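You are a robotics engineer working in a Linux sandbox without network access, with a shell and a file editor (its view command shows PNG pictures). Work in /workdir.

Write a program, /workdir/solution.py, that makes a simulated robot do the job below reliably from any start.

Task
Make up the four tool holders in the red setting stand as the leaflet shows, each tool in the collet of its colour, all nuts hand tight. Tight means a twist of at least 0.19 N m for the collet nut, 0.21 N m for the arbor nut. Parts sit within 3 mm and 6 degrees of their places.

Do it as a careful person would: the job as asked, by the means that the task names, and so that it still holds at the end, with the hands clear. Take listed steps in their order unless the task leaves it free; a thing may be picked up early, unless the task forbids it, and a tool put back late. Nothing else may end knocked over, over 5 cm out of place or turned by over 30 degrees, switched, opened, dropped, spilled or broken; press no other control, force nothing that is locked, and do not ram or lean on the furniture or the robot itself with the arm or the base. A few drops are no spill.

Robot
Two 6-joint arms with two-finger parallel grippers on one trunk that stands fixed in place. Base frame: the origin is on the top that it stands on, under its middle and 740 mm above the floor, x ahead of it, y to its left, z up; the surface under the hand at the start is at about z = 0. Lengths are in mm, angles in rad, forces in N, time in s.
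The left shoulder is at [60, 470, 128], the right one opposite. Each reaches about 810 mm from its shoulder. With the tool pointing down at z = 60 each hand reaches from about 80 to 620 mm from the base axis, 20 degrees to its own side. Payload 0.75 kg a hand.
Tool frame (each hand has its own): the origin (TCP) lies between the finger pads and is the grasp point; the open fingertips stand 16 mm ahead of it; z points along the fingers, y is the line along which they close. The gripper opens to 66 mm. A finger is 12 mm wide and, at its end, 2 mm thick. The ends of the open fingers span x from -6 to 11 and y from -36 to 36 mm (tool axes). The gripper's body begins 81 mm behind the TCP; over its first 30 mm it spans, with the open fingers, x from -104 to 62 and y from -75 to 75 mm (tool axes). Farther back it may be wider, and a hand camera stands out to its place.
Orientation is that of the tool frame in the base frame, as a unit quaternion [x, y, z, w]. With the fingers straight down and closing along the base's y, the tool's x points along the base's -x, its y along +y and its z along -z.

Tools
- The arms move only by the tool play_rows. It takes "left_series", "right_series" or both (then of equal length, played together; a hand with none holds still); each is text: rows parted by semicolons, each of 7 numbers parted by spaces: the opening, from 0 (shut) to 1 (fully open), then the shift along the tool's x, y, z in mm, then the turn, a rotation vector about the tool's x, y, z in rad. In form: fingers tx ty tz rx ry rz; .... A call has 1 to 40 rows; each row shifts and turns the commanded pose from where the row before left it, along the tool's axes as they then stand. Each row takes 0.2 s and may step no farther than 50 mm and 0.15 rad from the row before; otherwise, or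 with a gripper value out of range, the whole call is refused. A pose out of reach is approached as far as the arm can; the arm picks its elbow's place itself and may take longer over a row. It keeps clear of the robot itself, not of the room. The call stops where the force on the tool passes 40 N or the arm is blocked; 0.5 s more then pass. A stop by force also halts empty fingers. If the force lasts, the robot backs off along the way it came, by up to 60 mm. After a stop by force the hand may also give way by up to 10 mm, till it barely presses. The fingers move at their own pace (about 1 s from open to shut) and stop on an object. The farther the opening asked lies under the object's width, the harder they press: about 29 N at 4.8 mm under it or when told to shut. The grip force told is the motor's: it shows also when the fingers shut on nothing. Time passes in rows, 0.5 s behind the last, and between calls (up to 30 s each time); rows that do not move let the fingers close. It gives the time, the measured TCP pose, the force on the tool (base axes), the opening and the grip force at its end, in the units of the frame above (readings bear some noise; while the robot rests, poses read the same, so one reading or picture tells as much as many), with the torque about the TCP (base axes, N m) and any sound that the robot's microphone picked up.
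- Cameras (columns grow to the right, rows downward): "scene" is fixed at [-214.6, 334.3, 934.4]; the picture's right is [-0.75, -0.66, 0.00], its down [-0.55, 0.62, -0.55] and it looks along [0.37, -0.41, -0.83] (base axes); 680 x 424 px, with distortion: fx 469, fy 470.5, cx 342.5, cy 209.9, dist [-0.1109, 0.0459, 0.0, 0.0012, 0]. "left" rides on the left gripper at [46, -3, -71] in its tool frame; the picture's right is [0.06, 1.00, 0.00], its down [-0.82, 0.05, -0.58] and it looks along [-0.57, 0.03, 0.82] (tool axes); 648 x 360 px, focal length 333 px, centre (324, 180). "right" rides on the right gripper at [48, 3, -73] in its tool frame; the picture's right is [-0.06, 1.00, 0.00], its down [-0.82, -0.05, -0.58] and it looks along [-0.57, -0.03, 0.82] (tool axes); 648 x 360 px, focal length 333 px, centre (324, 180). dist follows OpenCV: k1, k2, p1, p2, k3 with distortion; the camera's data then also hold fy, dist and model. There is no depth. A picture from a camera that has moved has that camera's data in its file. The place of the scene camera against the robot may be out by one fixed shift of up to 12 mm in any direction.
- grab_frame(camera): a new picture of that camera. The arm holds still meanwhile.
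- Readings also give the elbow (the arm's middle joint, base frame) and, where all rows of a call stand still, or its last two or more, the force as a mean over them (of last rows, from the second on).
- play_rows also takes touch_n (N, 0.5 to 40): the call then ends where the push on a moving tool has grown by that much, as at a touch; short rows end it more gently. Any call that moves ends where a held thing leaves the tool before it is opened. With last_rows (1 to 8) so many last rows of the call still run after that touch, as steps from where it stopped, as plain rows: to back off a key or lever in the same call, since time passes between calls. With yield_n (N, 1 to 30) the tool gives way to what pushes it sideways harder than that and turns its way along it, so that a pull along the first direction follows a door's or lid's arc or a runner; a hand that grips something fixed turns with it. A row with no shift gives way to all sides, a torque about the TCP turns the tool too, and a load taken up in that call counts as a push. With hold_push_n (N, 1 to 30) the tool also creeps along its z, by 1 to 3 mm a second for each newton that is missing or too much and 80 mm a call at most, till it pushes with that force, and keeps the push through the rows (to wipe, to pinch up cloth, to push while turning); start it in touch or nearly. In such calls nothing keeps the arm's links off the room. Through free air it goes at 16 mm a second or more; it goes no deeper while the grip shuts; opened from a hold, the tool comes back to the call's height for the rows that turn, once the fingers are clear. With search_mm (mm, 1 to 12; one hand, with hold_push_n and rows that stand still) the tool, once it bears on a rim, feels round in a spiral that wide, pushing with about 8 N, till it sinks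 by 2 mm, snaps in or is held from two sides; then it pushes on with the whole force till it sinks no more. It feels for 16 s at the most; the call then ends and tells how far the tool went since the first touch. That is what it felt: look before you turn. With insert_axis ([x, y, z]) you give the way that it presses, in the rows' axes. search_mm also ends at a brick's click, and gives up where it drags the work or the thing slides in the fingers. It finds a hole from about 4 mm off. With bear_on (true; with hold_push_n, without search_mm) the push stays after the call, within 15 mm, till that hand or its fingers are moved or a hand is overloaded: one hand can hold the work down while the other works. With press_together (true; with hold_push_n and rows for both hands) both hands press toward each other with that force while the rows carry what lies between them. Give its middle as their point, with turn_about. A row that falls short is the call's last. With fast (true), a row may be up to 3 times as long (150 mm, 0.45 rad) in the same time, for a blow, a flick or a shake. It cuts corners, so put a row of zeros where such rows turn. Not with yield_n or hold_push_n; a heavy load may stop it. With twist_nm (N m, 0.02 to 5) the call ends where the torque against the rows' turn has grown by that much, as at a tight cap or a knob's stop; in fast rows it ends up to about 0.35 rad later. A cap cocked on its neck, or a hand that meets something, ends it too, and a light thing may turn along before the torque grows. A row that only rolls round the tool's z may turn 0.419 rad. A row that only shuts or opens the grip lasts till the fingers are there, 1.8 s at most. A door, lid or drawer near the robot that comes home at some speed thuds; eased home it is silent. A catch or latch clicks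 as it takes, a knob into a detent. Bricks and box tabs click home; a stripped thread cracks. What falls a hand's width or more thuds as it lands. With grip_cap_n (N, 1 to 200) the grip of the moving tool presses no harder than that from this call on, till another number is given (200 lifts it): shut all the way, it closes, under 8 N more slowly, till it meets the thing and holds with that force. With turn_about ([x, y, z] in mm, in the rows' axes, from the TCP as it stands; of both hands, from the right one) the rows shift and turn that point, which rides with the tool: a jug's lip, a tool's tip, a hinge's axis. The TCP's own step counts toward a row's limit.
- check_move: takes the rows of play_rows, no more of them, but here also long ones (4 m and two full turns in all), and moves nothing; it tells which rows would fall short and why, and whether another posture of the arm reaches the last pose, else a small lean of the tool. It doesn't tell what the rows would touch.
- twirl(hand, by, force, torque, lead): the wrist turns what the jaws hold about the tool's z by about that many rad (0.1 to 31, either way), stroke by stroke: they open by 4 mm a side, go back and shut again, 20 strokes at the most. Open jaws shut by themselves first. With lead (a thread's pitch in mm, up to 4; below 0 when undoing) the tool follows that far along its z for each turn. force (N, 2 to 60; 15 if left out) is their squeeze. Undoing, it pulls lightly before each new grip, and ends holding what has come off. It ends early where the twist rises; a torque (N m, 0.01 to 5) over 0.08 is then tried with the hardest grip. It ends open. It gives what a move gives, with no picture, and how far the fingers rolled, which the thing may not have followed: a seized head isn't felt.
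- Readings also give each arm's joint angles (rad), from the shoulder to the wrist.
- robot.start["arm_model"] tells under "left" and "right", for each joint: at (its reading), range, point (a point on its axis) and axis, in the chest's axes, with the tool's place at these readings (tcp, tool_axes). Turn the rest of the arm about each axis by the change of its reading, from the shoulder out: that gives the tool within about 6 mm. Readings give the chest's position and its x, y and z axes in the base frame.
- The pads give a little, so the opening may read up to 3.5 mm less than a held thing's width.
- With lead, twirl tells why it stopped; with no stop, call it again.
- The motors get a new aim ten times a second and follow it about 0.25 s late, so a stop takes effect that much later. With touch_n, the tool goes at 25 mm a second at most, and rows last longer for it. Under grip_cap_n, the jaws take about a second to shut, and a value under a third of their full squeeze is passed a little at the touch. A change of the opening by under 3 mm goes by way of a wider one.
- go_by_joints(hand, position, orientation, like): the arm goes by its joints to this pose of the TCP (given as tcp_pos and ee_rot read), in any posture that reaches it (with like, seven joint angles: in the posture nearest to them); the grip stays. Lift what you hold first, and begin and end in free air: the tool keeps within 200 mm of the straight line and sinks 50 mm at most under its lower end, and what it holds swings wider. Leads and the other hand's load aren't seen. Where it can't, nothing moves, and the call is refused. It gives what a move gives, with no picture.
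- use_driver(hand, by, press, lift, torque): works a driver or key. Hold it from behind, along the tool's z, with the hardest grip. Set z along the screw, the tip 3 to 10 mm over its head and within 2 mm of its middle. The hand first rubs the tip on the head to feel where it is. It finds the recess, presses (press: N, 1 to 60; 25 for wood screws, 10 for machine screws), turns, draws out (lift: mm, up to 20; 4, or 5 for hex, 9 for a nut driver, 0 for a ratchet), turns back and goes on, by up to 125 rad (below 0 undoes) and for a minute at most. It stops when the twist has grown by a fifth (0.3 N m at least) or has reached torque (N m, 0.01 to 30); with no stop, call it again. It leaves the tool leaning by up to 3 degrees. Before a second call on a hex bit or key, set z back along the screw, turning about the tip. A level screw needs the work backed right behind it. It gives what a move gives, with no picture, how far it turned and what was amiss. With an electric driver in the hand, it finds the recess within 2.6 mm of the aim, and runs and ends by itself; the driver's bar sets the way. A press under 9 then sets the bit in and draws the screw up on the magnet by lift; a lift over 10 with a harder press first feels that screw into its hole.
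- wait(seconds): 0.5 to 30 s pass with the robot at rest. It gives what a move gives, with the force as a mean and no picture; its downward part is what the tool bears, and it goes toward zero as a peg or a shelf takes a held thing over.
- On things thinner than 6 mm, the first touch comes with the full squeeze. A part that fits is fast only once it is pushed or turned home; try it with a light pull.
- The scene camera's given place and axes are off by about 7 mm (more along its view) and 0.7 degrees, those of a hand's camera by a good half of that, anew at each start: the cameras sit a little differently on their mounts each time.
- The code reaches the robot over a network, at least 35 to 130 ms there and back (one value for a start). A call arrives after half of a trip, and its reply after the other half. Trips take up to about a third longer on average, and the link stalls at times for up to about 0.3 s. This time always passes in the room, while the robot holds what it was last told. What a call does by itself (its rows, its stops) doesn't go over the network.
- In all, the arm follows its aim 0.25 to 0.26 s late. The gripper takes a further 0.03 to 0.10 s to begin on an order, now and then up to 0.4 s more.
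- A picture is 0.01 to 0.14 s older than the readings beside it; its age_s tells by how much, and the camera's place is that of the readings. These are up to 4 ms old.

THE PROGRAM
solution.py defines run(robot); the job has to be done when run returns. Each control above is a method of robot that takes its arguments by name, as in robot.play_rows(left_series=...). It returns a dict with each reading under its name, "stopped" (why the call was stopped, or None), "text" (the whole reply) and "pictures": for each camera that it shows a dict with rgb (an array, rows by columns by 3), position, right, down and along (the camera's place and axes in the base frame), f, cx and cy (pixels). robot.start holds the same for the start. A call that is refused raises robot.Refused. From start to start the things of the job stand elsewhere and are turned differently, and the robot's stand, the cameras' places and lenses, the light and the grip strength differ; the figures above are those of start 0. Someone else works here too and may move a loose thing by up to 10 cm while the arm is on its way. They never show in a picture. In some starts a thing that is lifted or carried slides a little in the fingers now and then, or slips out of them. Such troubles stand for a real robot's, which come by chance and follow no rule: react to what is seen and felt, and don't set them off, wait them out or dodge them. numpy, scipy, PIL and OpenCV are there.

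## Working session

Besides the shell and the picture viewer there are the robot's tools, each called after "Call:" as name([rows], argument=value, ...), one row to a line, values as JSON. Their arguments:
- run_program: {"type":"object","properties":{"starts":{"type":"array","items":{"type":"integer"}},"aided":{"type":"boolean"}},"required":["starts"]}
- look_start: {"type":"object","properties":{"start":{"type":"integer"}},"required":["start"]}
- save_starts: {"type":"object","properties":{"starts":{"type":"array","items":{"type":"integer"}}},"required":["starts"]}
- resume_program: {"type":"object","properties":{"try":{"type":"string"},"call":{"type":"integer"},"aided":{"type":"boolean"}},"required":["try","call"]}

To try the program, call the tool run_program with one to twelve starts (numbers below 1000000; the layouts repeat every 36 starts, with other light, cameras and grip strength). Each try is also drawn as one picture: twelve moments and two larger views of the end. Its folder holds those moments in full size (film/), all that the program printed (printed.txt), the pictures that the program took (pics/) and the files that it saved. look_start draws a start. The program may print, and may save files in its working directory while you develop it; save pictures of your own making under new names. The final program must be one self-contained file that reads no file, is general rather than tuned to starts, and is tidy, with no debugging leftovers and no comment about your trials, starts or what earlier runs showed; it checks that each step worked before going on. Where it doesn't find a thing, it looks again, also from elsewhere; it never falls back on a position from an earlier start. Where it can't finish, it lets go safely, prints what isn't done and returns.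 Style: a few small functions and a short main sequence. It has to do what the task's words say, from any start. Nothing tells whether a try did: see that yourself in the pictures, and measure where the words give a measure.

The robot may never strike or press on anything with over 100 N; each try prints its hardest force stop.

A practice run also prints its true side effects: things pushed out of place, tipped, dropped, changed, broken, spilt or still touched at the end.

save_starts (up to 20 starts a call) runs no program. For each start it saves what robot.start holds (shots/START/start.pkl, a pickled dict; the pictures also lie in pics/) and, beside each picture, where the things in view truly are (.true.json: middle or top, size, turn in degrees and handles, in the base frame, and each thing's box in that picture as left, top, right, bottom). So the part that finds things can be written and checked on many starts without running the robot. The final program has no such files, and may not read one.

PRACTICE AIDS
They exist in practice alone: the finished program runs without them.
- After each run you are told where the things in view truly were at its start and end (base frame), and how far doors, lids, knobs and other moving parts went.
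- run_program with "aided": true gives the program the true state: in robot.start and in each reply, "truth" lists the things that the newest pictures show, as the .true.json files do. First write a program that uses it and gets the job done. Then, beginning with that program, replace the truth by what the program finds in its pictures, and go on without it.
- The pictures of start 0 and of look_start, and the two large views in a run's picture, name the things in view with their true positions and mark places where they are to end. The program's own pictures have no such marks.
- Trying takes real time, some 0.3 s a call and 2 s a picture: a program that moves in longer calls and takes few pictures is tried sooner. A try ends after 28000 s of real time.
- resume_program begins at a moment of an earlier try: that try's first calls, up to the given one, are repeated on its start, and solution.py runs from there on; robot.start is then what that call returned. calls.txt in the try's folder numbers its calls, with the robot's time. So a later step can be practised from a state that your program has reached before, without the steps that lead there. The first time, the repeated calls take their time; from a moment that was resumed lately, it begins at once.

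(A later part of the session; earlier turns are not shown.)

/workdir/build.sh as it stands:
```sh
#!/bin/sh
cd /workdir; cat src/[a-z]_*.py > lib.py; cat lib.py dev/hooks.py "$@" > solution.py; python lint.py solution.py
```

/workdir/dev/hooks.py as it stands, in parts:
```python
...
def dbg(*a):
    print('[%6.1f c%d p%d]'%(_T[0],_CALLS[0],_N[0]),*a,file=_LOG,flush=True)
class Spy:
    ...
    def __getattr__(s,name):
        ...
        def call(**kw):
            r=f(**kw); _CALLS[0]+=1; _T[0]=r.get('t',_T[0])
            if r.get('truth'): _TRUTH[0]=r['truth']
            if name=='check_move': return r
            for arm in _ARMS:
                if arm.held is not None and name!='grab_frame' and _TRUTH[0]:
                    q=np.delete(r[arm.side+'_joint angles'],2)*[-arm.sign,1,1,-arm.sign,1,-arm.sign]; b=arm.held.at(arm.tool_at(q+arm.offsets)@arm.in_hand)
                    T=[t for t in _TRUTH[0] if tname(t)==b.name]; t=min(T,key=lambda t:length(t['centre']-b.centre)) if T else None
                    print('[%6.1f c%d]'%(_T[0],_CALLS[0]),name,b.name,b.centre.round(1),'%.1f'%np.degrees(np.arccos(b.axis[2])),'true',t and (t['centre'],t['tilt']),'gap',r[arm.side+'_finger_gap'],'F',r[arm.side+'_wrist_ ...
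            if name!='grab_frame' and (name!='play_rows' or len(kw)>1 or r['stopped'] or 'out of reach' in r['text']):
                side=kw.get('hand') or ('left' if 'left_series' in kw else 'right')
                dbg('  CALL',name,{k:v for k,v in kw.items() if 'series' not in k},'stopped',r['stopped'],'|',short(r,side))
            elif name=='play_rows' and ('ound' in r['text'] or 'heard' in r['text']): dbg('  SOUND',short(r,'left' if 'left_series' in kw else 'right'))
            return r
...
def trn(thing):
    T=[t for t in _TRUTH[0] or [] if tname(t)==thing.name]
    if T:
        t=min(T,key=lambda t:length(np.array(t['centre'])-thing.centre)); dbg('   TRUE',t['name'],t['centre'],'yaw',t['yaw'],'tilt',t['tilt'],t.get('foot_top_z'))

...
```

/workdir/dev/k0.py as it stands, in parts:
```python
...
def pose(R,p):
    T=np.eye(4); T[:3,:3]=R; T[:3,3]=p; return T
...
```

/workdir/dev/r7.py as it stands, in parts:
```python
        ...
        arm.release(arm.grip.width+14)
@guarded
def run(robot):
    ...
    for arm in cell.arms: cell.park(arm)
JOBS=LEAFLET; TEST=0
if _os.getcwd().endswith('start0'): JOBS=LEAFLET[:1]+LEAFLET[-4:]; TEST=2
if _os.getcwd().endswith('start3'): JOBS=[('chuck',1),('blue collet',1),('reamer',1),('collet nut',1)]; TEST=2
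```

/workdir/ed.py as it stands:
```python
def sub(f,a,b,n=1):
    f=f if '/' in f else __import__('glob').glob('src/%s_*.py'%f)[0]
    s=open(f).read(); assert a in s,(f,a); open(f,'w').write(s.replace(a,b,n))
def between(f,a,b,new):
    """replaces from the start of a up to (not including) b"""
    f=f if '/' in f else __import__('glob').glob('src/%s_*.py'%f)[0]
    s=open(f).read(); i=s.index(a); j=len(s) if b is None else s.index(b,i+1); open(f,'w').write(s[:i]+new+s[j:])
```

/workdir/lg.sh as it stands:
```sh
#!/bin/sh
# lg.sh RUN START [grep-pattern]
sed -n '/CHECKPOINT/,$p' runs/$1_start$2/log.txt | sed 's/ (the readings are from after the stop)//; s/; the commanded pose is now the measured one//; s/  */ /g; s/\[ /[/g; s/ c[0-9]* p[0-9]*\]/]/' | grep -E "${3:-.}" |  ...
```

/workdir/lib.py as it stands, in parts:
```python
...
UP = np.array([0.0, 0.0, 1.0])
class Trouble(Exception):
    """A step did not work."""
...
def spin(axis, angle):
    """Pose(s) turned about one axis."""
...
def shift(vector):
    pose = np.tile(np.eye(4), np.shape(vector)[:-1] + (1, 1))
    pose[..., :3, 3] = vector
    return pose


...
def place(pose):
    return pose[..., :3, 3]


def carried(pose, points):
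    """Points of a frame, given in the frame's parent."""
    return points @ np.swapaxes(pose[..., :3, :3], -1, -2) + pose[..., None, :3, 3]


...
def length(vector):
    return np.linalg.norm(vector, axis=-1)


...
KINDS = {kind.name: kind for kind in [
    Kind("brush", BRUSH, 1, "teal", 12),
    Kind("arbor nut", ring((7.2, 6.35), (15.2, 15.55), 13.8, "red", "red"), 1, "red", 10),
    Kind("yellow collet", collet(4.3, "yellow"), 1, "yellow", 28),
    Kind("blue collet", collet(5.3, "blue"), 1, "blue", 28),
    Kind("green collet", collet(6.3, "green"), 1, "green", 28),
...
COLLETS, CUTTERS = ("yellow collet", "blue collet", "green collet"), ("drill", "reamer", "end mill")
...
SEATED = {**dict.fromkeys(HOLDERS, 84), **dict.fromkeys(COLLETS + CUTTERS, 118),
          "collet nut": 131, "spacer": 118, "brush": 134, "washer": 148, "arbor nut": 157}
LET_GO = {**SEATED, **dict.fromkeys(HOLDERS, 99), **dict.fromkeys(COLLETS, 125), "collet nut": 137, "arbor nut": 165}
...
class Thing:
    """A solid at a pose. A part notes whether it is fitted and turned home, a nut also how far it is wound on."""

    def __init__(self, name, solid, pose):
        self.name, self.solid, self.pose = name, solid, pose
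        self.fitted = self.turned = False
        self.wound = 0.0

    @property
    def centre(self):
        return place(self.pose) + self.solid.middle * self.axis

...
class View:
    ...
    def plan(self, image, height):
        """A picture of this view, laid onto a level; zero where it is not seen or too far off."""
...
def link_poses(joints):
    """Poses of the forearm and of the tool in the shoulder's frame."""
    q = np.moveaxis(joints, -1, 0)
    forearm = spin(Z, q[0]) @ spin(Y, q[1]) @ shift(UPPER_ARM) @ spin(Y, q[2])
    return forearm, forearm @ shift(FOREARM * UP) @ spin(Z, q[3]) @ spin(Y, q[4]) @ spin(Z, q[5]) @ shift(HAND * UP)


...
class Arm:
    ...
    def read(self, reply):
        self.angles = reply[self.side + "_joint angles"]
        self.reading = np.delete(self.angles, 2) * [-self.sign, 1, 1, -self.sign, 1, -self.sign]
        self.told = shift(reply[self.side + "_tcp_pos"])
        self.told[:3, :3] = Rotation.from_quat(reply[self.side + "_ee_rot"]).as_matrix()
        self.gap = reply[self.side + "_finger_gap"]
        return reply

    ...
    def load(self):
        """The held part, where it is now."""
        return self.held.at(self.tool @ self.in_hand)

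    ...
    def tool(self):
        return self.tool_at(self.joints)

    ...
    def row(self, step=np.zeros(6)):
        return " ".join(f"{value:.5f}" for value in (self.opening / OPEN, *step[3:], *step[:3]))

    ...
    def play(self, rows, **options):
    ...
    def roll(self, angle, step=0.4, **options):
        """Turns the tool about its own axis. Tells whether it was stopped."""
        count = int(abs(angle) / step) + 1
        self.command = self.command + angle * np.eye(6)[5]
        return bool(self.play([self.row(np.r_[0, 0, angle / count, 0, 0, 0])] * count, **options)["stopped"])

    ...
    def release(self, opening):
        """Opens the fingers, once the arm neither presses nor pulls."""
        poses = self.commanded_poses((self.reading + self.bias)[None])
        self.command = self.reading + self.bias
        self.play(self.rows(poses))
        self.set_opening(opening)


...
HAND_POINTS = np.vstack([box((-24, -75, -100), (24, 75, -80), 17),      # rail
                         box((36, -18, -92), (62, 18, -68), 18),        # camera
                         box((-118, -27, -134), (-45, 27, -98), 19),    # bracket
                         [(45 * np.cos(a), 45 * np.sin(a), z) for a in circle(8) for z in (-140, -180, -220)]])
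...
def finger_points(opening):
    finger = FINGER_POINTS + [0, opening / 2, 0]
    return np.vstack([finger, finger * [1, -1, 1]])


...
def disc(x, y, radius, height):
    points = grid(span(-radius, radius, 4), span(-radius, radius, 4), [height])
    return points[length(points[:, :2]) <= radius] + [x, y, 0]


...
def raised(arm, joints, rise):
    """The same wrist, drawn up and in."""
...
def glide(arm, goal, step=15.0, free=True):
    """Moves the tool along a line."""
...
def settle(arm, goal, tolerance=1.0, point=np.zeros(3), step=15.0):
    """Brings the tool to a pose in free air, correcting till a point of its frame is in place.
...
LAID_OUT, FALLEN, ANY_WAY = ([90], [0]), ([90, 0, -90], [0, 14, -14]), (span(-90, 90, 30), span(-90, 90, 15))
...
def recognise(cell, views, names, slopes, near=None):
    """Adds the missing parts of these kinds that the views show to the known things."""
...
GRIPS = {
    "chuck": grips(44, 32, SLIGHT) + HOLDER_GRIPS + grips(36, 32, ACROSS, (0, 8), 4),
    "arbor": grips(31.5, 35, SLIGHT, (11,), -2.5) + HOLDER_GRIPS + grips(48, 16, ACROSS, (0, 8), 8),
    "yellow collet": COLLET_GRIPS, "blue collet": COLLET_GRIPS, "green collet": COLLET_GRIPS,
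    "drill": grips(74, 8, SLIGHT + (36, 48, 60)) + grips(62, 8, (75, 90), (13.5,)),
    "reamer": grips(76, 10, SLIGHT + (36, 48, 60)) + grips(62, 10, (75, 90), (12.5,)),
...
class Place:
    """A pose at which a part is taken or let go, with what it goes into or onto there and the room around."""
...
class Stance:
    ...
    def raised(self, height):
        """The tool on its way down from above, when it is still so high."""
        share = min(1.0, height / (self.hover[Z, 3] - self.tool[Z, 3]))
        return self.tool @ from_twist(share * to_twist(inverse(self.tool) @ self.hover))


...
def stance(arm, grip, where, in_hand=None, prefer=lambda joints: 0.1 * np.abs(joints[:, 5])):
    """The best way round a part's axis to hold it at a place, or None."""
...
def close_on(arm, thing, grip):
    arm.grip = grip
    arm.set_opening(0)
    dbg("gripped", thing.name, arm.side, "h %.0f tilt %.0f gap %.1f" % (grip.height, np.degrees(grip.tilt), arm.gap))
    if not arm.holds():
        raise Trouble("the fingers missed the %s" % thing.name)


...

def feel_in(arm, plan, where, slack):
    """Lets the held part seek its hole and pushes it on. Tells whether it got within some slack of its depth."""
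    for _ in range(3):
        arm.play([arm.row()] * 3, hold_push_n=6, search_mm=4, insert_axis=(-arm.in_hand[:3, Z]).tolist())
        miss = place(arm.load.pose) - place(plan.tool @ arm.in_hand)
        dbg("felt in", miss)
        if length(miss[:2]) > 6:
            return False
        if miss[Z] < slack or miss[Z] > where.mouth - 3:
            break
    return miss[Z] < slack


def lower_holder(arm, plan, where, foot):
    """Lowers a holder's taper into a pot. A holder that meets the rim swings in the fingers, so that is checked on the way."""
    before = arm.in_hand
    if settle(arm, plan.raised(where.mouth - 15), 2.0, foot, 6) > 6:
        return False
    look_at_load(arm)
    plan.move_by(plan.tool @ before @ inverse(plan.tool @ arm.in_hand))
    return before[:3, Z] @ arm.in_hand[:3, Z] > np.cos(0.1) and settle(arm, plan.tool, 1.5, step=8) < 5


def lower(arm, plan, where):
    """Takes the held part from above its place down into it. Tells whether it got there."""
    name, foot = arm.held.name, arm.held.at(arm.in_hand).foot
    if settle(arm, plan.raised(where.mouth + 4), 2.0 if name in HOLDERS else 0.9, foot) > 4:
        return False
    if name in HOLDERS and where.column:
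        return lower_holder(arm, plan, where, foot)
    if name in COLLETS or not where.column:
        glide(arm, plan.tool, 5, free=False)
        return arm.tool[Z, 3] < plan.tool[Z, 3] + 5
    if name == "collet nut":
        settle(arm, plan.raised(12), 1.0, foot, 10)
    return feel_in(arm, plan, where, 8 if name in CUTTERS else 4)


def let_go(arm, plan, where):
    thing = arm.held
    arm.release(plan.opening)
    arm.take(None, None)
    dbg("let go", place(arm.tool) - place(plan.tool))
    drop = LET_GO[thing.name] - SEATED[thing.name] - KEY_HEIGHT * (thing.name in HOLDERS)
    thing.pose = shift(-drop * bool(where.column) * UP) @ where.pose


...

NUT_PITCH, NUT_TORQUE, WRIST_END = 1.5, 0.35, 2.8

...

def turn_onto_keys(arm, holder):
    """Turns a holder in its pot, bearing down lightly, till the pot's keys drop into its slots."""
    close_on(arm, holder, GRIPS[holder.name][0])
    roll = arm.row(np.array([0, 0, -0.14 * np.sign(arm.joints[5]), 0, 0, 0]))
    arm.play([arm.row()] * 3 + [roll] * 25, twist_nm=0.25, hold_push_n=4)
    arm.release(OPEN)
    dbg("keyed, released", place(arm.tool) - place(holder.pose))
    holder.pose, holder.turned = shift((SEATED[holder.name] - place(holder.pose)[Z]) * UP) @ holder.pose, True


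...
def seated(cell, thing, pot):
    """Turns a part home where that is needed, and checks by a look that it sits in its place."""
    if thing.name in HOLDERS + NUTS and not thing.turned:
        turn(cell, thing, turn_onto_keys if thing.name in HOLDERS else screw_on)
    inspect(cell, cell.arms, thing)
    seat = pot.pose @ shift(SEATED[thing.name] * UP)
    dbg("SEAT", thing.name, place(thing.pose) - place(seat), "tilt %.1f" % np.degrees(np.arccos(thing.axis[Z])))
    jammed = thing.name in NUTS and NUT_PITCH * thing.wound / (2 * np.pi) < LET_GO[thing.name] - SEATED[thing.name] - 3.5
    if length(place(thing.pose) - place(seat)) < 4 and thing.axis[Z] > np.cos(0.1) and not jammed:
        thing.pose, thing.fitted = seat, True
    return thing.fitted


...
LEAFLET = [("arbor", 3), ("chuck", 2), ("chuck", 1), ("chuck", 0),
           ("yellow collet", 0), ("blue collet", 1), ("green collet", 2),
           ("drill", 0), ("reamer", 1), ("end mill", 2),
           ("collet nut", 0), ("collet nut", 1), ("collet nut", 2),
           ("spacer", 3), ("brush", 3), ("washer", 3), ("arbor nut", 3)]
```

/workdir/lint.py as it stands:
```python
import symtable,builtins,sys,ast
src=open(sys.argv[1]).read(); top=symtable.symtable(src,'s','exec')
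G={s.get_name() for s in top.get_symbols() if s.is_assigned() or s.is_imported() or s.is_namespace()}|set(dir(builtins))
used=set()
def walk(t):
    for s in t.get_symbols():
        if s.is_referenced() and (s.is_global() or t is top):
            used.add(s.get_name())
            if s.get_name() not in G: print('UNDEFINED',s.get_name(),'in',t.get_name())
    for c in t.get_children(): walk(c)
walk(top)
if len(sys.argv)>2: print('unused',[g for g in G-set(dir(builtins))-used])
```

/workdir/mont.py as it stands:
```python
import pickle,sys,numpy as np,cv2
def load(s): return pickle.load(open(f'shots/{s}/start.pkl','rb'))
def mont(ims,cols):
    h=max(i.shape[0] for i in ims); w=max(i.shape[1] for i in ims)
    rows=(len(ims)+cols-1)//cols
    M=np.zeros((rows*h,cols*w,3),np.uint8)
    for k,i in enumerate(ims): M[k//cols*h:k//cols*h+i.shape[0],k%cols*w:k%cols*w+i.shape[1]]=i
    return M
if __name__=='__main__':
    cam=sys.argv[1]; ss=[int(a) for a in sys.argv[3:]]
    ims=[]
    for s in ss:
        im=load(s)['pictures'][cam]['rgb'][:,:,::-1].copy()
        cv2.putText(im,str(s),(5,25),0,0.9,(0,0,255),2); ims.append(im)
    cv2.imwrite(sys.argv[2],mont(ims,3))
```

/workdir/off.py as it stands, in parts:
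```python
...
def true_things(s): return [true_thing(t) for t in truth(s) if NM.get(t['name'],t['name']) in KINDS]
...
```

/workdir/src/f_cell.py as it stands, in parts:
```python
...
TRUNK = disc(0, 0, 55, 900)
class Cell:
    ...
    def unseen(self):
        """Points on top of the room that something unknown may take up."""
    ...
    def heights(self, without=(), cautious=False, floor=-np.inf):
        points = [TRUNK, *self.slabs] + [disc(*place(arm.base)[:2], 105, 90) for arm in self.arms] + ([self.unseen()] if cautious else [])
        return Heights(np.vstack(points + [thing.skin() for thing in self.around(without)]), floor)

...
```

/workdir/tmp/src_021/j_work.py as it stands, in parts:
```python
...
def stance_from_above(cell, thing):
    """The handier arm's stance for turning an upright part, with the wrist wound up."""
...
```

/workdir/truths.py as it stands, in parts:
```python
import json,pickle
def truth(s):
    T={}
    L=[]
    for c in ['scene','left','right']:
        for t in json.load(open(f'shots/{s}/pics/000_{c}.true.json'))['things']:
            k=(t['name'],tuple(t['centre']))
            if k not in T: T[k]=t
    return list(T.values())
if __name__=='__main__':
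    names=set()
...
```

```bash
cd /workdir; ./lg.sh 022 3 "" 200 | grep -v "go_by_joints" | sed -n '/PLAN collet nut/,$p' | grep -v "believed\|settle\|wait\|released\|gripped" | sed 's/(right hand): the torque grew by the amount asked//; s/(left hand): the torque grew by the amount asked//; s/TRUE collet nut//'; ./lg.sh 022 3 "TROUBLE|holder|SEAT|felt|let go" 200
```

```text
[428.2] PLAN collet nut cost 3.0 take 0.0 from [327.91 -199.48 33.9 ] to [170. 0. 0.] [0. 0. 1.]
[433.2] look collet nut pic [69] match 0.45 [-0.18 0.25 0.31] at [327.78 -199.21 23.41] [-0.01 -0. 1. ]
[433.2] look collet nut pic [68, 69] match 0.41 [0. 0.16 0.07] at [327.99 -199.3 23.17] [-0.01 -0. 1. ]
[439.4] load collet nut pic 70 share 0.52 gap 40.9 [-0.06 -0.05 -0. -0.41 0.01 -0.33]
[439.4]  [325.0, -200.0, 92.0] yaw -91.0 tilt 0 [81.0, 103.0]
[442.1] load collet nut pic 71 share 0.59 gap 40.9 [-0. -0.01 0. -0.01 -0.03 0.01]
[442.1]  [164.0, 0.0, 56.0] yaw -76.0 tilt 1 [45.0, 67.0]
[447.6] put at [0.45 1.67 1.24]
[447.6]  [167.0, 0.0, 11.0] yaw -76.0 tilt 0 [0.0, 22.0]
[449.3] let go [-0.21 0.49 1.23]
[461.2] look collet nut pic [72] match 0.48 [0.51 1.12 -0.71] at [170.52 1.11 -0.71] [-0. 0. 1.]
[461.2]  [167.0, 0.0, 11.0] yaw -76.0 tilt 0 [0.0, 22.0]
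[461.2] PLAN collet nut cost 0.0 take 0.0 from [170.51 1.12 10.09] to [297.46 174.39 137. ] [0. 0. 1.]
[462.7] look collet nut pic [73] match 0.38 [0.67 -0.2 -0.25] at [171.19 0.91 -0.96] [-0. 0. 1.]
[462.7] look collet nut pic [72, 73] match 0.40 [0.23 -0.2 -0.22] at [170.75 0.89 -0.93] [-0. 0. 1.]
[469.1] load collet nut pic 74 share 0.45 gap 40.9 [0.01 -0.15 -0. 0.85 -0.17 0.09]
[469.1]  [168.0, -1.0, 66.0] yaw -75.0 tilt 0 [55.0, 77.0]
[474.7] load collet nut pic 75 share 0.48 gap 40.9 [-0.03 -0.02 0. 0.24 0. -0.61]
[474.7]  [296.0, 168.0, 245.0] yaw 67.0 tilt 0 [234.0, 256.0]
[474.7] target share 0.44 [0.43 0.61 0.05]
[500.5] CALL play_rows {'hold_push_n': 6, 'search_mm': 4, 'insert_axis': [-0.004729011703822357, 0.00027439017117300156, 0.9999887805162315]} stopped None | the left tool went since the first touch: [
[500.5] felt in [-2.66 -0.89 -0.36]
[500.5] put at [-2.23 -0.27 -0.3 ]
[500.5]  [293.0, 172.0, 149.0] yaw 69.0 tilt 1 [137.0, 160.0]
[508.0] CALL play_rows {'twist_nm': 0.25} stopped None | F[10.4, -4.0, 0.5] T[-0.21, 0.05, 0.08] gap 40.9
[508.0] stroke 5.13 wound 5.1 False [-4.57 1.63 17.2 ] gap 40.9
[509.7]  [295.0, 172.0, 147.0] yaw 135.0 tilt 0 [136.0, 158.0]
[527.0] CALL play_rows {'twist_nm': 0.25} stopped None | F[1.0, 0.7, 11.3] T[-0.02, 0.13, 0.07] gap 40.8
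[527.0] stroke 5.54 wound 10.7 False [-0.9 -0.01 18.8 ] gap 40.8
[528.7]  [295.0, 173.0, 147.0] yaw 15.0 tilt 0 [136.0, 158.0]
[542.4] CALL play_rows {'twist_nm': 0.25} stopped None | F[-2.9, 0.4, 6.0] T[0.11, -0.15, 0.06] gap 42.1
[542.4] stroke 5.57 wound 16.2 False [-0.54 -0.47 17.48] gap 42.1
[544.1]  [296.0, 173.0, 145.0] yaw 56.0 tilt 0 [134.0, 156.0]
[558.8] CALL play_rows {'twist_nm': 0.25} stopped None | F[0.2, -1.6, 6.4] T[0.16, 0.0, 0.06] gap 40.9
[558.8] stroke 5.57 wound 21.8 False [-0.04 -1.11 18.99] gap 40.9
[560.6]  [295.0, 172.0, 144.0] yaw 102.0 tilt 0 [133.0, 155.0]
[573.4] CALL play_rows {'twist_nm': 0.25} stopped None | F[0.8, -1.4, 7.3] T[0.2, -0.04, 0.05] gap 41.0
[573.4] stroke 5.58 wound 27.4 False [0.31 -0.32 16.77] gap 41.0
[575.1]  [295.0, 172.0, 143.0] yaw 140.0 tilt 0 [132.0, 154.0]
[585.8] CALL play_rows {'twist_nm': 0.25} stopped stopped in row 9  | F[0.5, 1.2, 0.1] T[-0.02, 0.01, -0.35] gap 41.3
[585.8] stroke 1.48 wound 28.9 True [-0.39 0.2 17.61] gap 41.3
[587.6]  [295.0, 173.0, 142.0] yaw 70.0 tilt 0 [131.0, 153.0]
[595.9] CALL play_rows {'twist_nm': 0.35} stopped stopped in row 4  | F[1.1, -1.3, 0.3] T[-0.16, -0.1, -0.11] gap 41.5
[595.9] stroke 0.13 wound 29.0 True [0.07 -2.45 19.79] gap 41.5
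[597.7]  [295.0, 173.0, 142.0] yaw 69.0 tilt 0 [131.0, 153.0]
[609.3] CALL play_rows {'twist_nm': 0.21} stopped stopped in row 4  | F[-0.8, 1.2, 0.7] T[0.01, -0.01, 0.07] gap 40.9
[610.4] TEST -1 0.21 stopped True angle -0.024 lag 0.000 [-0.02, 0.0, 0.03] 40.9
[610.4]  [296.0, 171.0, 143.0] yaw 69.0 tilt 1 [131.0, 154.0]
[626.3] CALL play_rows {'twist_nm': 0.6} stopped None | F[-2.0, -7.2, 1.4] T[0.03, 0.01, 0.37] gap 35.8
[627.3] TEST 1 0.6 stopped False angle 0.791 lag 0.013 [0.02, 0.0, 0.33] 35.6
[627.3]  [295.0, 175.0, 143.0] yaw 66.0 tilt 1 [131.0, 154.0]
[635.0] CALL play_rows {'twist_nm': 5} stopped None | F[1.8, -6.1, 0.5] T[0.01, -0.11, 0.64] gap 41.7
[636.0] TEST 1 5 stopped False angle 0.087 lag 0.013 [-0.04, -0.17, 0.65] 41.7
[636.0]  [295.0, 173.0, 142.0] yaw 66.0 tilt 0 [131.0, 153.0]
[637.4] CALL play_rows {'twist_nm': 5} stopped None | F[2.9, -7.0, 0.5] T[0.0, -0.08, 0.57] gap 42.2
[638.5] TEST 1 5 stopped False angle 0.186 lag 0.014 [-0.13, -0.12, 0.56] 42.2
[638.5]  [295.0, 174.0, 142.0] yaw 66.0 tilt 1 [131.0, 154.0]
[639.8] CALL play_rows {'twist_nm': 5} stopped None | F[3.7, -8.1, -0.5] T[0.01, 0.0, 0.32] gap 40.7
[640.9] TEST 1 5 stopped False angle 0.291 lag 0.009 [-0.06, 0.04, 0.24] 41.1
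[640.9]  [295.0, 175.0, 143.0] yaw 66.0 tilt 1 [131.0, 155.0]
[642.2] CALL play_rows {'twist_nm': 5} stopped None | F[2.5, -9.9, -0.1] T[0.03, 0.01, 0.47] gap 40.5
[643.3] TEST 1 5 stopped False angle 0.380 lag 0.020 [-0.01, 0.03, 0.45] 40.5
[643.3]  [295.0, 175.0, 143.0] yaw 66.0 tilt 2 [131.0, 155.0]
[644.7] CALL play_rows {'twist_nm': 5} stopped None | F[2.2, -9.3, 1.0] T[-0.26, -0.04, 0.37] gap 40.0
[645.7] TEST 1 5 stopped False angle 0.481 lag 0.019 [-0.3, -0.2, 0.49] 40.0
[645.7]  [295.0, 175.0, 143.0] yaw 66.0 tilt 2 [131.0, 155.0]
[647.6] CALL play_rows {'twist_nm': 5} stopped None | F[2.7, -10.5, 0.6] T[-0.22, -0.12, -0.06] gap 37.9
[648.6] TEST 1 5 stopped False angle 0.605 lag -0.005 [-0.23, -0.1, -0.04] 38.0
[648.6]  [295.0, 175.0, 143.0] yaw 66.0 tilt 2 [131.0, 155.0]
[650.0] CALL play_rows {'twist_nm': 5} stopped None | F[0.6, -10.1, -0.7] T[-0.16, -0.06, 0.13] gap 37.0
[651.1] TEST 1 5 stopped False angle 0.693 lag 0.007 [-0.17, 0.03, 0.03] 37.0
[651.1]  [295.0, 175.0, 143.0] yaw 66.0 tilt 2 [131.0, 155.0]
[652.5] CALL play_rows {'twist_nm': 5} stopped None | F[-0.3, -9.7, 0.3] T[-0.13, -0.08, 0.73] gap 36.2
[653.5] TEST 1 5 stopped False angle 0.780 lag 0.020 [-0.05, -0.05, 0.75] 36.2
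[653.5]  [295.0, 175.0, 143.0] yaw 66.0 tilt 2 [131.0, 155.0]
[660.2] look collet nut pic [76] match 0.46 [0.35 1.32 -0.87] at [298.28 176.36 130.13] [-0. -0. 1.]
[660.2]  [295.0, 173.0, 142.0] yaw 66.0 tilt 0 [131.0, 153.0]
[660.2] SEAT collet nut [0.82 1.97 -0.87] tilt 0.3
[660.2] DONE collet nut 1
[663.9] END cpu 83
[237.0] holder arbor lead 0.18 [197.31 234.03 22.06]
[237.0] holder chuck lead -0.13 [426.28 273.68 22.38]
[237.0] holder chuck lead -0.15 [444.55 149.06 22.45]
[237.0] holder chuck lead -0.19 [314.15 595.21 22.35]
[299.4] let go [-0.36 1.46 0.63]
[322.5] SEAT chuck [-0.48 -0.77 0.62] tilt 0.8
[365.6] let go [0.55 -0.87 0.68]
[370.7] SEAT blue collet [0.48 0.06 0.49] tilt 0.8
[415.6] felt in [1.48 4.97 2.16]
[417.4] let go [-0.2 2.01 5.81]
[423.7] SEAT reamer [1.55 1.24 -0.07] tilt 0.3
[449.3] let go [-0.21 0.49 1.23]
[500.5] felt in [-2.66 -0.89 -0.36]
[660.2] SEAT collet nut [0.82 1.97 -0.87] tilt 0.3
```

```bash
cd /workdir; cat > t43.py <<'E'
from off import *
import sys
R=[]
for f in glob.glob('runs/02[0-9]_start*/mov.pkl'):
    for side,q0,path,cmd,q1,bias,free,held in pickle.load(open(f,'rb')):
        refused=np.abs(q1-q0).max()<1e-9 and np.abs(path[-1]-q0).max()>0.03
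        q=path[-1]; fo,to=link_poses(q); P=carried(to,np.vstack([HAND_POINTS,finger_points(50)]))
        up=spin(Z,q[0])@spin(Y,q[1]); seg=carried(up,np.linspace(0,1,16)[:,None]*[0,0,300.]); base=np.linspace(-128,0,8)[:,None]*UP
        R.append((refused,length(P[:,None]-seg).min(),length(P[:,None]-base).min(),f[5:16],q))
for r in R:
    if r[0]: print('REF %.0f %.0f'%r[1:3],r[3],r[4])
ok=[r for r in R if not r[0]]; print(len(ok))
for r in sorted(ok,key=lambda r:min(r[1:3]))[:12]: print('ok %.0f %.0f'%r[1:3],r[3],r[4])
E
python t43.py
```

```text
REF 303 438 021_start11 [ 1.08  0.53  1.05 -0.03  1.58  1.68]
REF 310 427 021_start1/ [-1.07  0.43  1.22  0.04  1.48 -0.07]
REF 310 412 021_start0/ [-1.05  0.37  1.32  0.    1.44  0.03]
REF 89 89 022_start0/ [ 0.35 -0.52  2.63  0.07  1.01  1.48]
REF 88 88 022_start0/ [ 0.36 -0.51  2.63  0.07  1.01 -1.52]
REF 113 106 021_start8/ [ 0.13 -0.03  2.62 -0.69  1.04  2.3 ]
3616
ok 60 60 021_start0/ [ 0.35 -0.46  2.68  0.07  0.91  2.53]
ok 66 66 021_start0/ [ 0.35 -0.51  2.64  0.07  1.    2.53]
ok 68 68 021_start8/ [ 0.93 -0.77  2.52  0.15  1.55 -2.33]
ok 74 74 022_start0/ [ 0.36 -0.46  2.67  0.06  0.91 -2.56]
ok 80 80 022_start0/ [ 0.36 -0.52  2.63  0.06  1.01 -2.56]
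ok 82 82 021_start3/ [-1.78 -0.76  2.46  0.19  1.58 -2.22]
ok 83 87 021_start0/ [ 0.35 -0.6   2.55  0.07  1.18  2.53]
ok 84 87 021_start0/ [ 0.35 -0.59  2.55  0.07  1.17  2.53]
ok 88 88 021_start9/ [ 0.34 -0.93  2.65 -0.42  1.21  1.32]
ok 89 89 021_start0/ [ 0.35 -0.79  2.66  0.08  1.05 -0.16]
ok 89 89 022_start0/ [ 0.35 -0.79  2.66  0.07  1.05 -0.16]
ok 90 90 020_start0/ [ 0.35 -0.79  2.65  0.08  1.05 -0.16]
```

```bash
cd /workdir; cat > t44.py <<'E'
from off import *
R=[]
for s in range(36):
    for t in true_things(s):
        for y in (470,-470): R.append((length(t.centre[:2]-[60,y]),s,t.name,t.centre))
for r in sorted(R,key=lambda r:r[0])[:14]: print('%.0f'%r[0],*r[1:])
E
python t44.py; cat t25.py
```

```text
123 34 blue collet [  68. -347.   17.]
132 23 yellow collet [ 191. -486.   17.]
145 29 chuck [ 96. 330.  22.]
152 10 washer [ 202. -415.   29.]
153 6 blue collet [ 212. -454.   17.]
154 23 chuck [202. 411.  22.]
157 22 chuck [216. 455.  22.]
160 17 washer [ 219. -456.   29.]
160 12 brush [ 219. -491.   31.]
165 17 blue collet [ 179. -585.   17.]
167 19 washer [ 221. -426.   29.]
169 12 spacer [ 222. -421.   32.]
170 25 chuck [167. 338.  22.]
171 26 green collet [ 162. -333.   17.]
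from off import *
import lib,sys
lib.dbg=lambda *a:None
def surveyed(s):
    f='tmp/things3_%d.pkl'%s; cell,views=open_run(f'011_start{s}'); views=[v for v in views if v.gap>60]
    if os.path.exists(f):
        cell.slabs,cell.board,cell.rack_pots,cell.sockets,T=pickle.load(open(f,'rb')); cell.things=[Thing(n,KINDS[n].solid,p) for n,p in T]; cell.surveyed=True
    else:
        note_fixtures(cell,views); recognise(cell,views,KINDS)
        print('missing',[n for n in KINDS if cell.missing(n)],end=' ')
        for t in true_things(s):
            if cell.missing(t.name) and not overlap(t,cell.things): cell.things.append(t)
        pickle.dump((cell.slabs,cell.board,cell.rack_pots,cell.sockets,[(t.name,t.pose) for t in cell.things]),open(f,'wb'))
    return cell,views
def fake_fit(cell,name,pot):
    print('|',name[:3]+(str(cell.pots.index(pot)) if name=='chuck' else ''),end=' ')
    for k in range(3):
        (c,take,where),t=best_move(cell,name,pot); final=length((place(where.pose)-place(pot.pose))[:2])<1
        if take is None or c>999: print('FAIL',end=''); final=True
        else: print('%s%s%d/%.0f'%(take.arm.side[0].upper(),'h%d:'%take.grip.height if name in HOLDERS and take.grip.height!=10 else '',round(np.degrees(take.grip.tilt)),c),end='' if final else '>P ' if where.column else '>T ')
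        t.pose=where.pose
        if final:
            t.fitted=True; t.pose=pot.pose@shift(SEATED[name]*UP)
            if name in HOLDERS+NUTS:
                try: stance_from_above(cell,t)
                except Trouble: print('NOTURN',end='')
            break
lib.fit=fake_fit
if __name__=='__main__':
  for s in map(int,sys.argv[1:]):
    cell,views=surveyed(s); print('start',s,place(cell.stand).round()[:2],end=' '); t0=time.time()
    assemble(cell,list(LEAFLET))
    print(' %.0fs'%(time.time()-t0))
```

```bash
cd /workdir; cat > tmp/e6.py <<'E'
from ed import *
between('j','def feel_in(','def lower_holder','''def slide_in(arm, plan, where):
    """Lowers the held part step by step. Where it is held up, it feels for its hole. Tells whether it got down."""
    def miss():
        return place(arm.load.pose) - place(plan.tool @ arm.in_hand)

    for _ in range(10):
        level = miss()[Z] - 10 if miss()[Z] > 13 else 0
        glide(arm, plan.raised(level), 5, free=False)
        dbg("slid to %.0f" % level, miss())
        if miss()[Z] > level + 4.5 and where.column:
            arm.play([arm.row()] * 3, hold_push_n=6, search_mm=4, insert_axis=(-arm.in_hand[:3, Z]).tolist())
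            dbg("felt in", miss())
        if miss()[Z] > level + 4.5 or length(miss()[:2]) > 7:
            return False
        if level == 0:
            return True
    return False


''')
between('j','    if name in COLLETS or not where.column:','def let_go','''    if name == "collet nut" and where.column:
        settle(arm, plan.raised(10), 0.9, foot, 10)
    return slide_in(arm, plan, where)


''')
between('j','NUT_PITCH, NUT_TORQUE','def turn_onto_keys','''NUT_PITCH, WRIST_END = 1.5, 2.8
# Twist read at the wrist (N m), with about 0.1 of its own friction: the aim, and the least that counts as tight.
TWIST_AIM, TWIST_LEAST = 0.45, 0.33


def regrip(arm, nut, way):
    """Winds the open hand back and closes it on a nut, with the wrist's axis on the nut's."""
    grip = GRIPS[nut.name][0]
    arm.roll(-way * WRIST_END - arm.reading[5])
    heading = spin(Z, np.arctan2(arm.tool[Y, X], arm.tool[X, X]))
    if settle(arm, shift(place(nut.pose) + grip.height * UP) @ heading @ spin(X, np.pi)) > 4:
        raise Trouble("the fingers do not get around the %s" % nut.name)
    close_on(arm, nut, grip)


def stroke(arm, nut, way, twist):
    """Turns a nut on (way 1) or off (way -1) as far as the wrist goes, and lets go. Tells whether the twist stopped it."""
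    if arm.opening > 0:
        regrip(arm, nut, way)
    glide(arm, shift(-(1 + 2.5 * way) * UP) @ arm.tool, free=False)
    before = arm.reading[5]
    stopped = arm.roll(way * WRIST_END - before, 0.2, twist_nm=twist)
    nut.wound = max(nut.wound + (arm.reading[5] - before) / (2 * np.pi), 0)
    dbg("stroke, wound %.2f" % nut.wound, stopped, place(arm.tool) - place(nut.pose), "gap", arm.gap)
    nut.pose[Z, 3] = max(LET_GO[nut.name] - NUT_PITCH * nut.wound, SEATED[nut.name])
    arm.release(arm.grip.width + 14)
    dbg("  released", place(arm.tool) - place(nut.pose))
    trn(nut)
    return stopped


def tighten(arm, nut):
    """Turns a nut on in small steps, which never run back, and lets go. Tells whether it bore enough twist."""
    regrip(arm, nut, 1)
    twists = [0.0]
    while len(twists) < 16 and twists[-1] < TWIST_AIM:
        arm.roll(0.04, 0.025)
        twists.append(-arm.torque @ arm.told[:3, Z])
    dbg("tighten", np.array(twists), "gap", arm.gap)
    arm.release(arm.grip.width + 14)
    trn(nut)
    return max(twists) > TWIST_LEAST


def screw_on(arm, nut):
    for _ in range(14):
        if stroke(arm, nut, 1, 0.25) and tighten(arm, nut):
            nut.turned = True
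            return
    raise Trouble("the %s does not get tight" % nut.name)


def screw_off(arm, nut):
    """Turns a nut back till it lies loose on the end of its thread."""
    for _ in range(int(nut.wound * np.pi / WRIST_END) + 2):
        stroke(arm, nut, -1, 2.0)
    nut.wound = 0.0


''')
sub('j','NUT_PITCH * thing.wound / (2 * np.pi) <','NUT_PITCH * thing.wound <')
sub('b','a nut also how far it is wound on','a nut also the turns that it is wound on')
sub('d','''        self.gap = reply[self.side + "_finger_gap"]
''','''        self.gap, self.torque = reply[self.side + "_finger_gap"], np.array(reply[self.side + "_ft_torque"])
''')
sub('f','''        points = [TRUNK, *self.slabs] + [disc(*place(arm.base)[:2], 105, 90) for arm in self.arms] + ([self.unseen()] if cautious else [])
''','''        shoulders = [disc(*place(arm.base)[:2], radius, height) for arm in self.arms for radius, height in ((105, 90), (88, 170))]
        points = [TRUNK, *shoulders, *self.slabs] + ([self.unseen()] if cautious else [])
''')
sub('dev/hooks.py',"""            if name=='check_move': return r
""","""            if name=='check_move':
                if 'every row is in reach' not in r['text']: dbg('  CHECK',r['text'][:300].replace('\\n',' '))
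                return r
""")
sub('dev/hooks.py',"len(kw)>1 or r['stopped']","'hold_push_n' in kw or r['stopped']")
sub('dev/hooks.py',"if name!='grab_frame' and (name!='play_rows' or","if name not in ('grab_frame','go_by_joints') and (name!='play_rows' or")
sub('dev/hooks.py',"{k:v for k,v in kw.items() if 'series' not in k}","[k for k in kw if 'series' not in k]")
E
python tmp/e6.py; python - <<'E'
s=open('/workdir/dev/r7.py').read()
s=s[s.index('@guarded'):s.index('JOBS=LEAFLET')]+'JOBS=LEAFLET\n'
open('/workdir/dev/r7.py','w').write('\n'+s)
E
./build.sh dev/r7.py; python - <<'E'
import re
s=open('/workdir/t25.py').read()
s=s.replace('recognise(cell,views,KINDS)','recognise(cell,views,KINDS,LAID_OUT)').replace('''                try: stance_from_above(cell,t)
                except Trouble: print('NOTURN',end='')''','''                wh=Place(cell,t,t.pose,45)
                if not any(stance(a,GRIPS[name][0],wh) for a in cell.arms): print('NOTURN',end='')''')
open('/workdir/t25.py','w').write(s)
E
(python t25.py 0 1 2 3 4 5 > tmp/p1.txt 2>&1 & python t25.py 6 7 8 9 10 11 > tmp/p2.txt 2>&1; wait); cat tmp/p1.txt tmp/p2.txt | cut -c1-420
```

```text
UNDEFINED self in top
UNDEFINED self in top
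UNDEFINED points in top
start 0 [292.  28.] | arb L-50/10| chu2 L-40/5| chu1 L-60/14| chu0 L-80/25| yel R-36/3| blu R24/2| gre R0/0| dri R-48/4| rea R24/2| end R0/0| col R0/3>T L0/0| col R0/3>T L0/0| col R0/0| spa R0/0| bru R0/0| was R0/0| arb R0/1 67s
start 1 [297. -70.] | arb L90/15>P Rh31:24/4| chu2 R-60/9| chu1 L-40/8| chu0 L90/13| yel R12/1| blu R0/0| gre R0/0| dri R24/2| rea R0/0| end R0/0| col R0/3>T L0/0| col R0/0| col R0/0| spa R0/0| bru R0/0| was R0/0| arb R0/1 36s
start 2 [299.  79.] | chu2 L-50/5| chu1 L-50/6| chu0 L-80/6| arb L-120/18>T L-40/6| yel L0/0| blu R-36/3| gre R12/1| dri R-60/6| rea R-36/4| end R24/2| col R0/3>T L0/0| col R0/3>T L0/0| col R0/3>T L0/0| spa R0/0| bru R0/0| was R0/0| arb R0/0 26s
start 3 [298. 132.] | arb L-70/6| chu2 L-40/3| chu1 L-70/6| chu0 L-80/7| yel L-24/3| blu R-48/5| gre R24/2| dri R90/16| rea R-48/5| end R24/2| col R0/3>T L0/0| col R0/3>T L0/0| col R0/3>T L0/0| spa R0/0| bru R0/0| was R0/0| arb R0/0 21s
start 4 [297.  79.] | chu2 L90/7| chu1 L90/9| arb L-70/14| chu0 Lh-16:120/48>T L90/8| yel L0/0| blu L0/0| gre R12/1| dri R-60/6| rea R-36/4| end R12/1| col R0/3>T L0/0| col R0/3>T L0/0| col R0/3>T L0/0| spa R0/0| bru R0/0| was R0/0| arb R0/0 43s
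start 5 [245.  80.] | chu2 L-70/6| chu1 L-70/8| chu0 L-80/10| arb L-60/22| yel R-48/6| blu R-24/2| gre L0/0| dri R-60/6| rea R-36/3| end R12/1| col R0/4>T L0/1| col R0/4>T L0/1| col R0/2| spa R0/0| bru R0/0| was R0/0| arb R0/0 26s
start 6 [238.  82.] | chu2 L-60/5| chu1 L90/7| arb L90/21| chu0 Lh36:90/27| yel L0/1| blu R-24/2| gre R0/1| dri R-60/6| rea R-36/3| end R12/1| col R0/4>T L0/0| col R0/4>T L0/0| col R0/2| spa R0/0| bru R0/0| was R0/0| arb R0/0 40s
start 7 [247.  80.] | arb L90/12>P Lh31:12/2| chu2 Lh44:0/2| chu1 L90/7| chu0 L-80/8| yel R-48/5| blu R-24/2| gre R0/0| dri R-60/6| rea R-36/3| end R12/1| col R0/4>T L0/1| col R0/4>T L0/1| col R0/2| spa R0/0| bru R0/0| was R0/0| arb R0/0 28s
start 8 [300. -71.] | arb L-50/11>P Rh31:0/1| chu2 R-70/6| chu1 R90/9| chu0 L-80/8| yel R12/1| blu R0/0| gre R0/0| dri R24/2| rea R0/0| end R0/0| col R0/3>T L0/0| col R0/0| col R0/0| spa R0/0| bru R0/0| was R0/0| arb R0/0 44s
start 9 [288. 130.] | arb L-80/10| chu2 L-60/5| chu1 L-80/12| chu0 L90/10| yel L0/0| blu R-48/5| gre L0/1| dri R24/5>P L0/0| rea R-48/5| end R24/2| col R0/3>T L0/0| col R0/3>T L0/0| col R0/3>T L0/0| spa R0/0| bru R0/0| was R0/0| arb R0/0 59s
start 10 [298.  29.] | arb L90/12>P Rh31:0/1| chu2 L90/10| chu1 L-70/11| chu0 L90/14| yel R-36/4| blu L0/1| gre R12/1| dri R-48/4| rea R24/2| end R0/0| col R0/3>T L0/0| col R0/3>T L0/0| col R0/0| spa R0/0| bru R0/1| was R-12/1| arb R0/1 51s
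start 11 [298. -69.] | arb L-40/8>P Rh31:0/1| chu2 R-60/5| chu1 L-80/9| chu0 L90/9| yel R12/1| blu R0/0| gre R0/1| dri R24/2| rea R0/0| end R0/0| col R0/3>T L0/0| col R0/0| col R0/0| spa R0/0| bru R0/0| was R0/0| arb R0/0 38s
```

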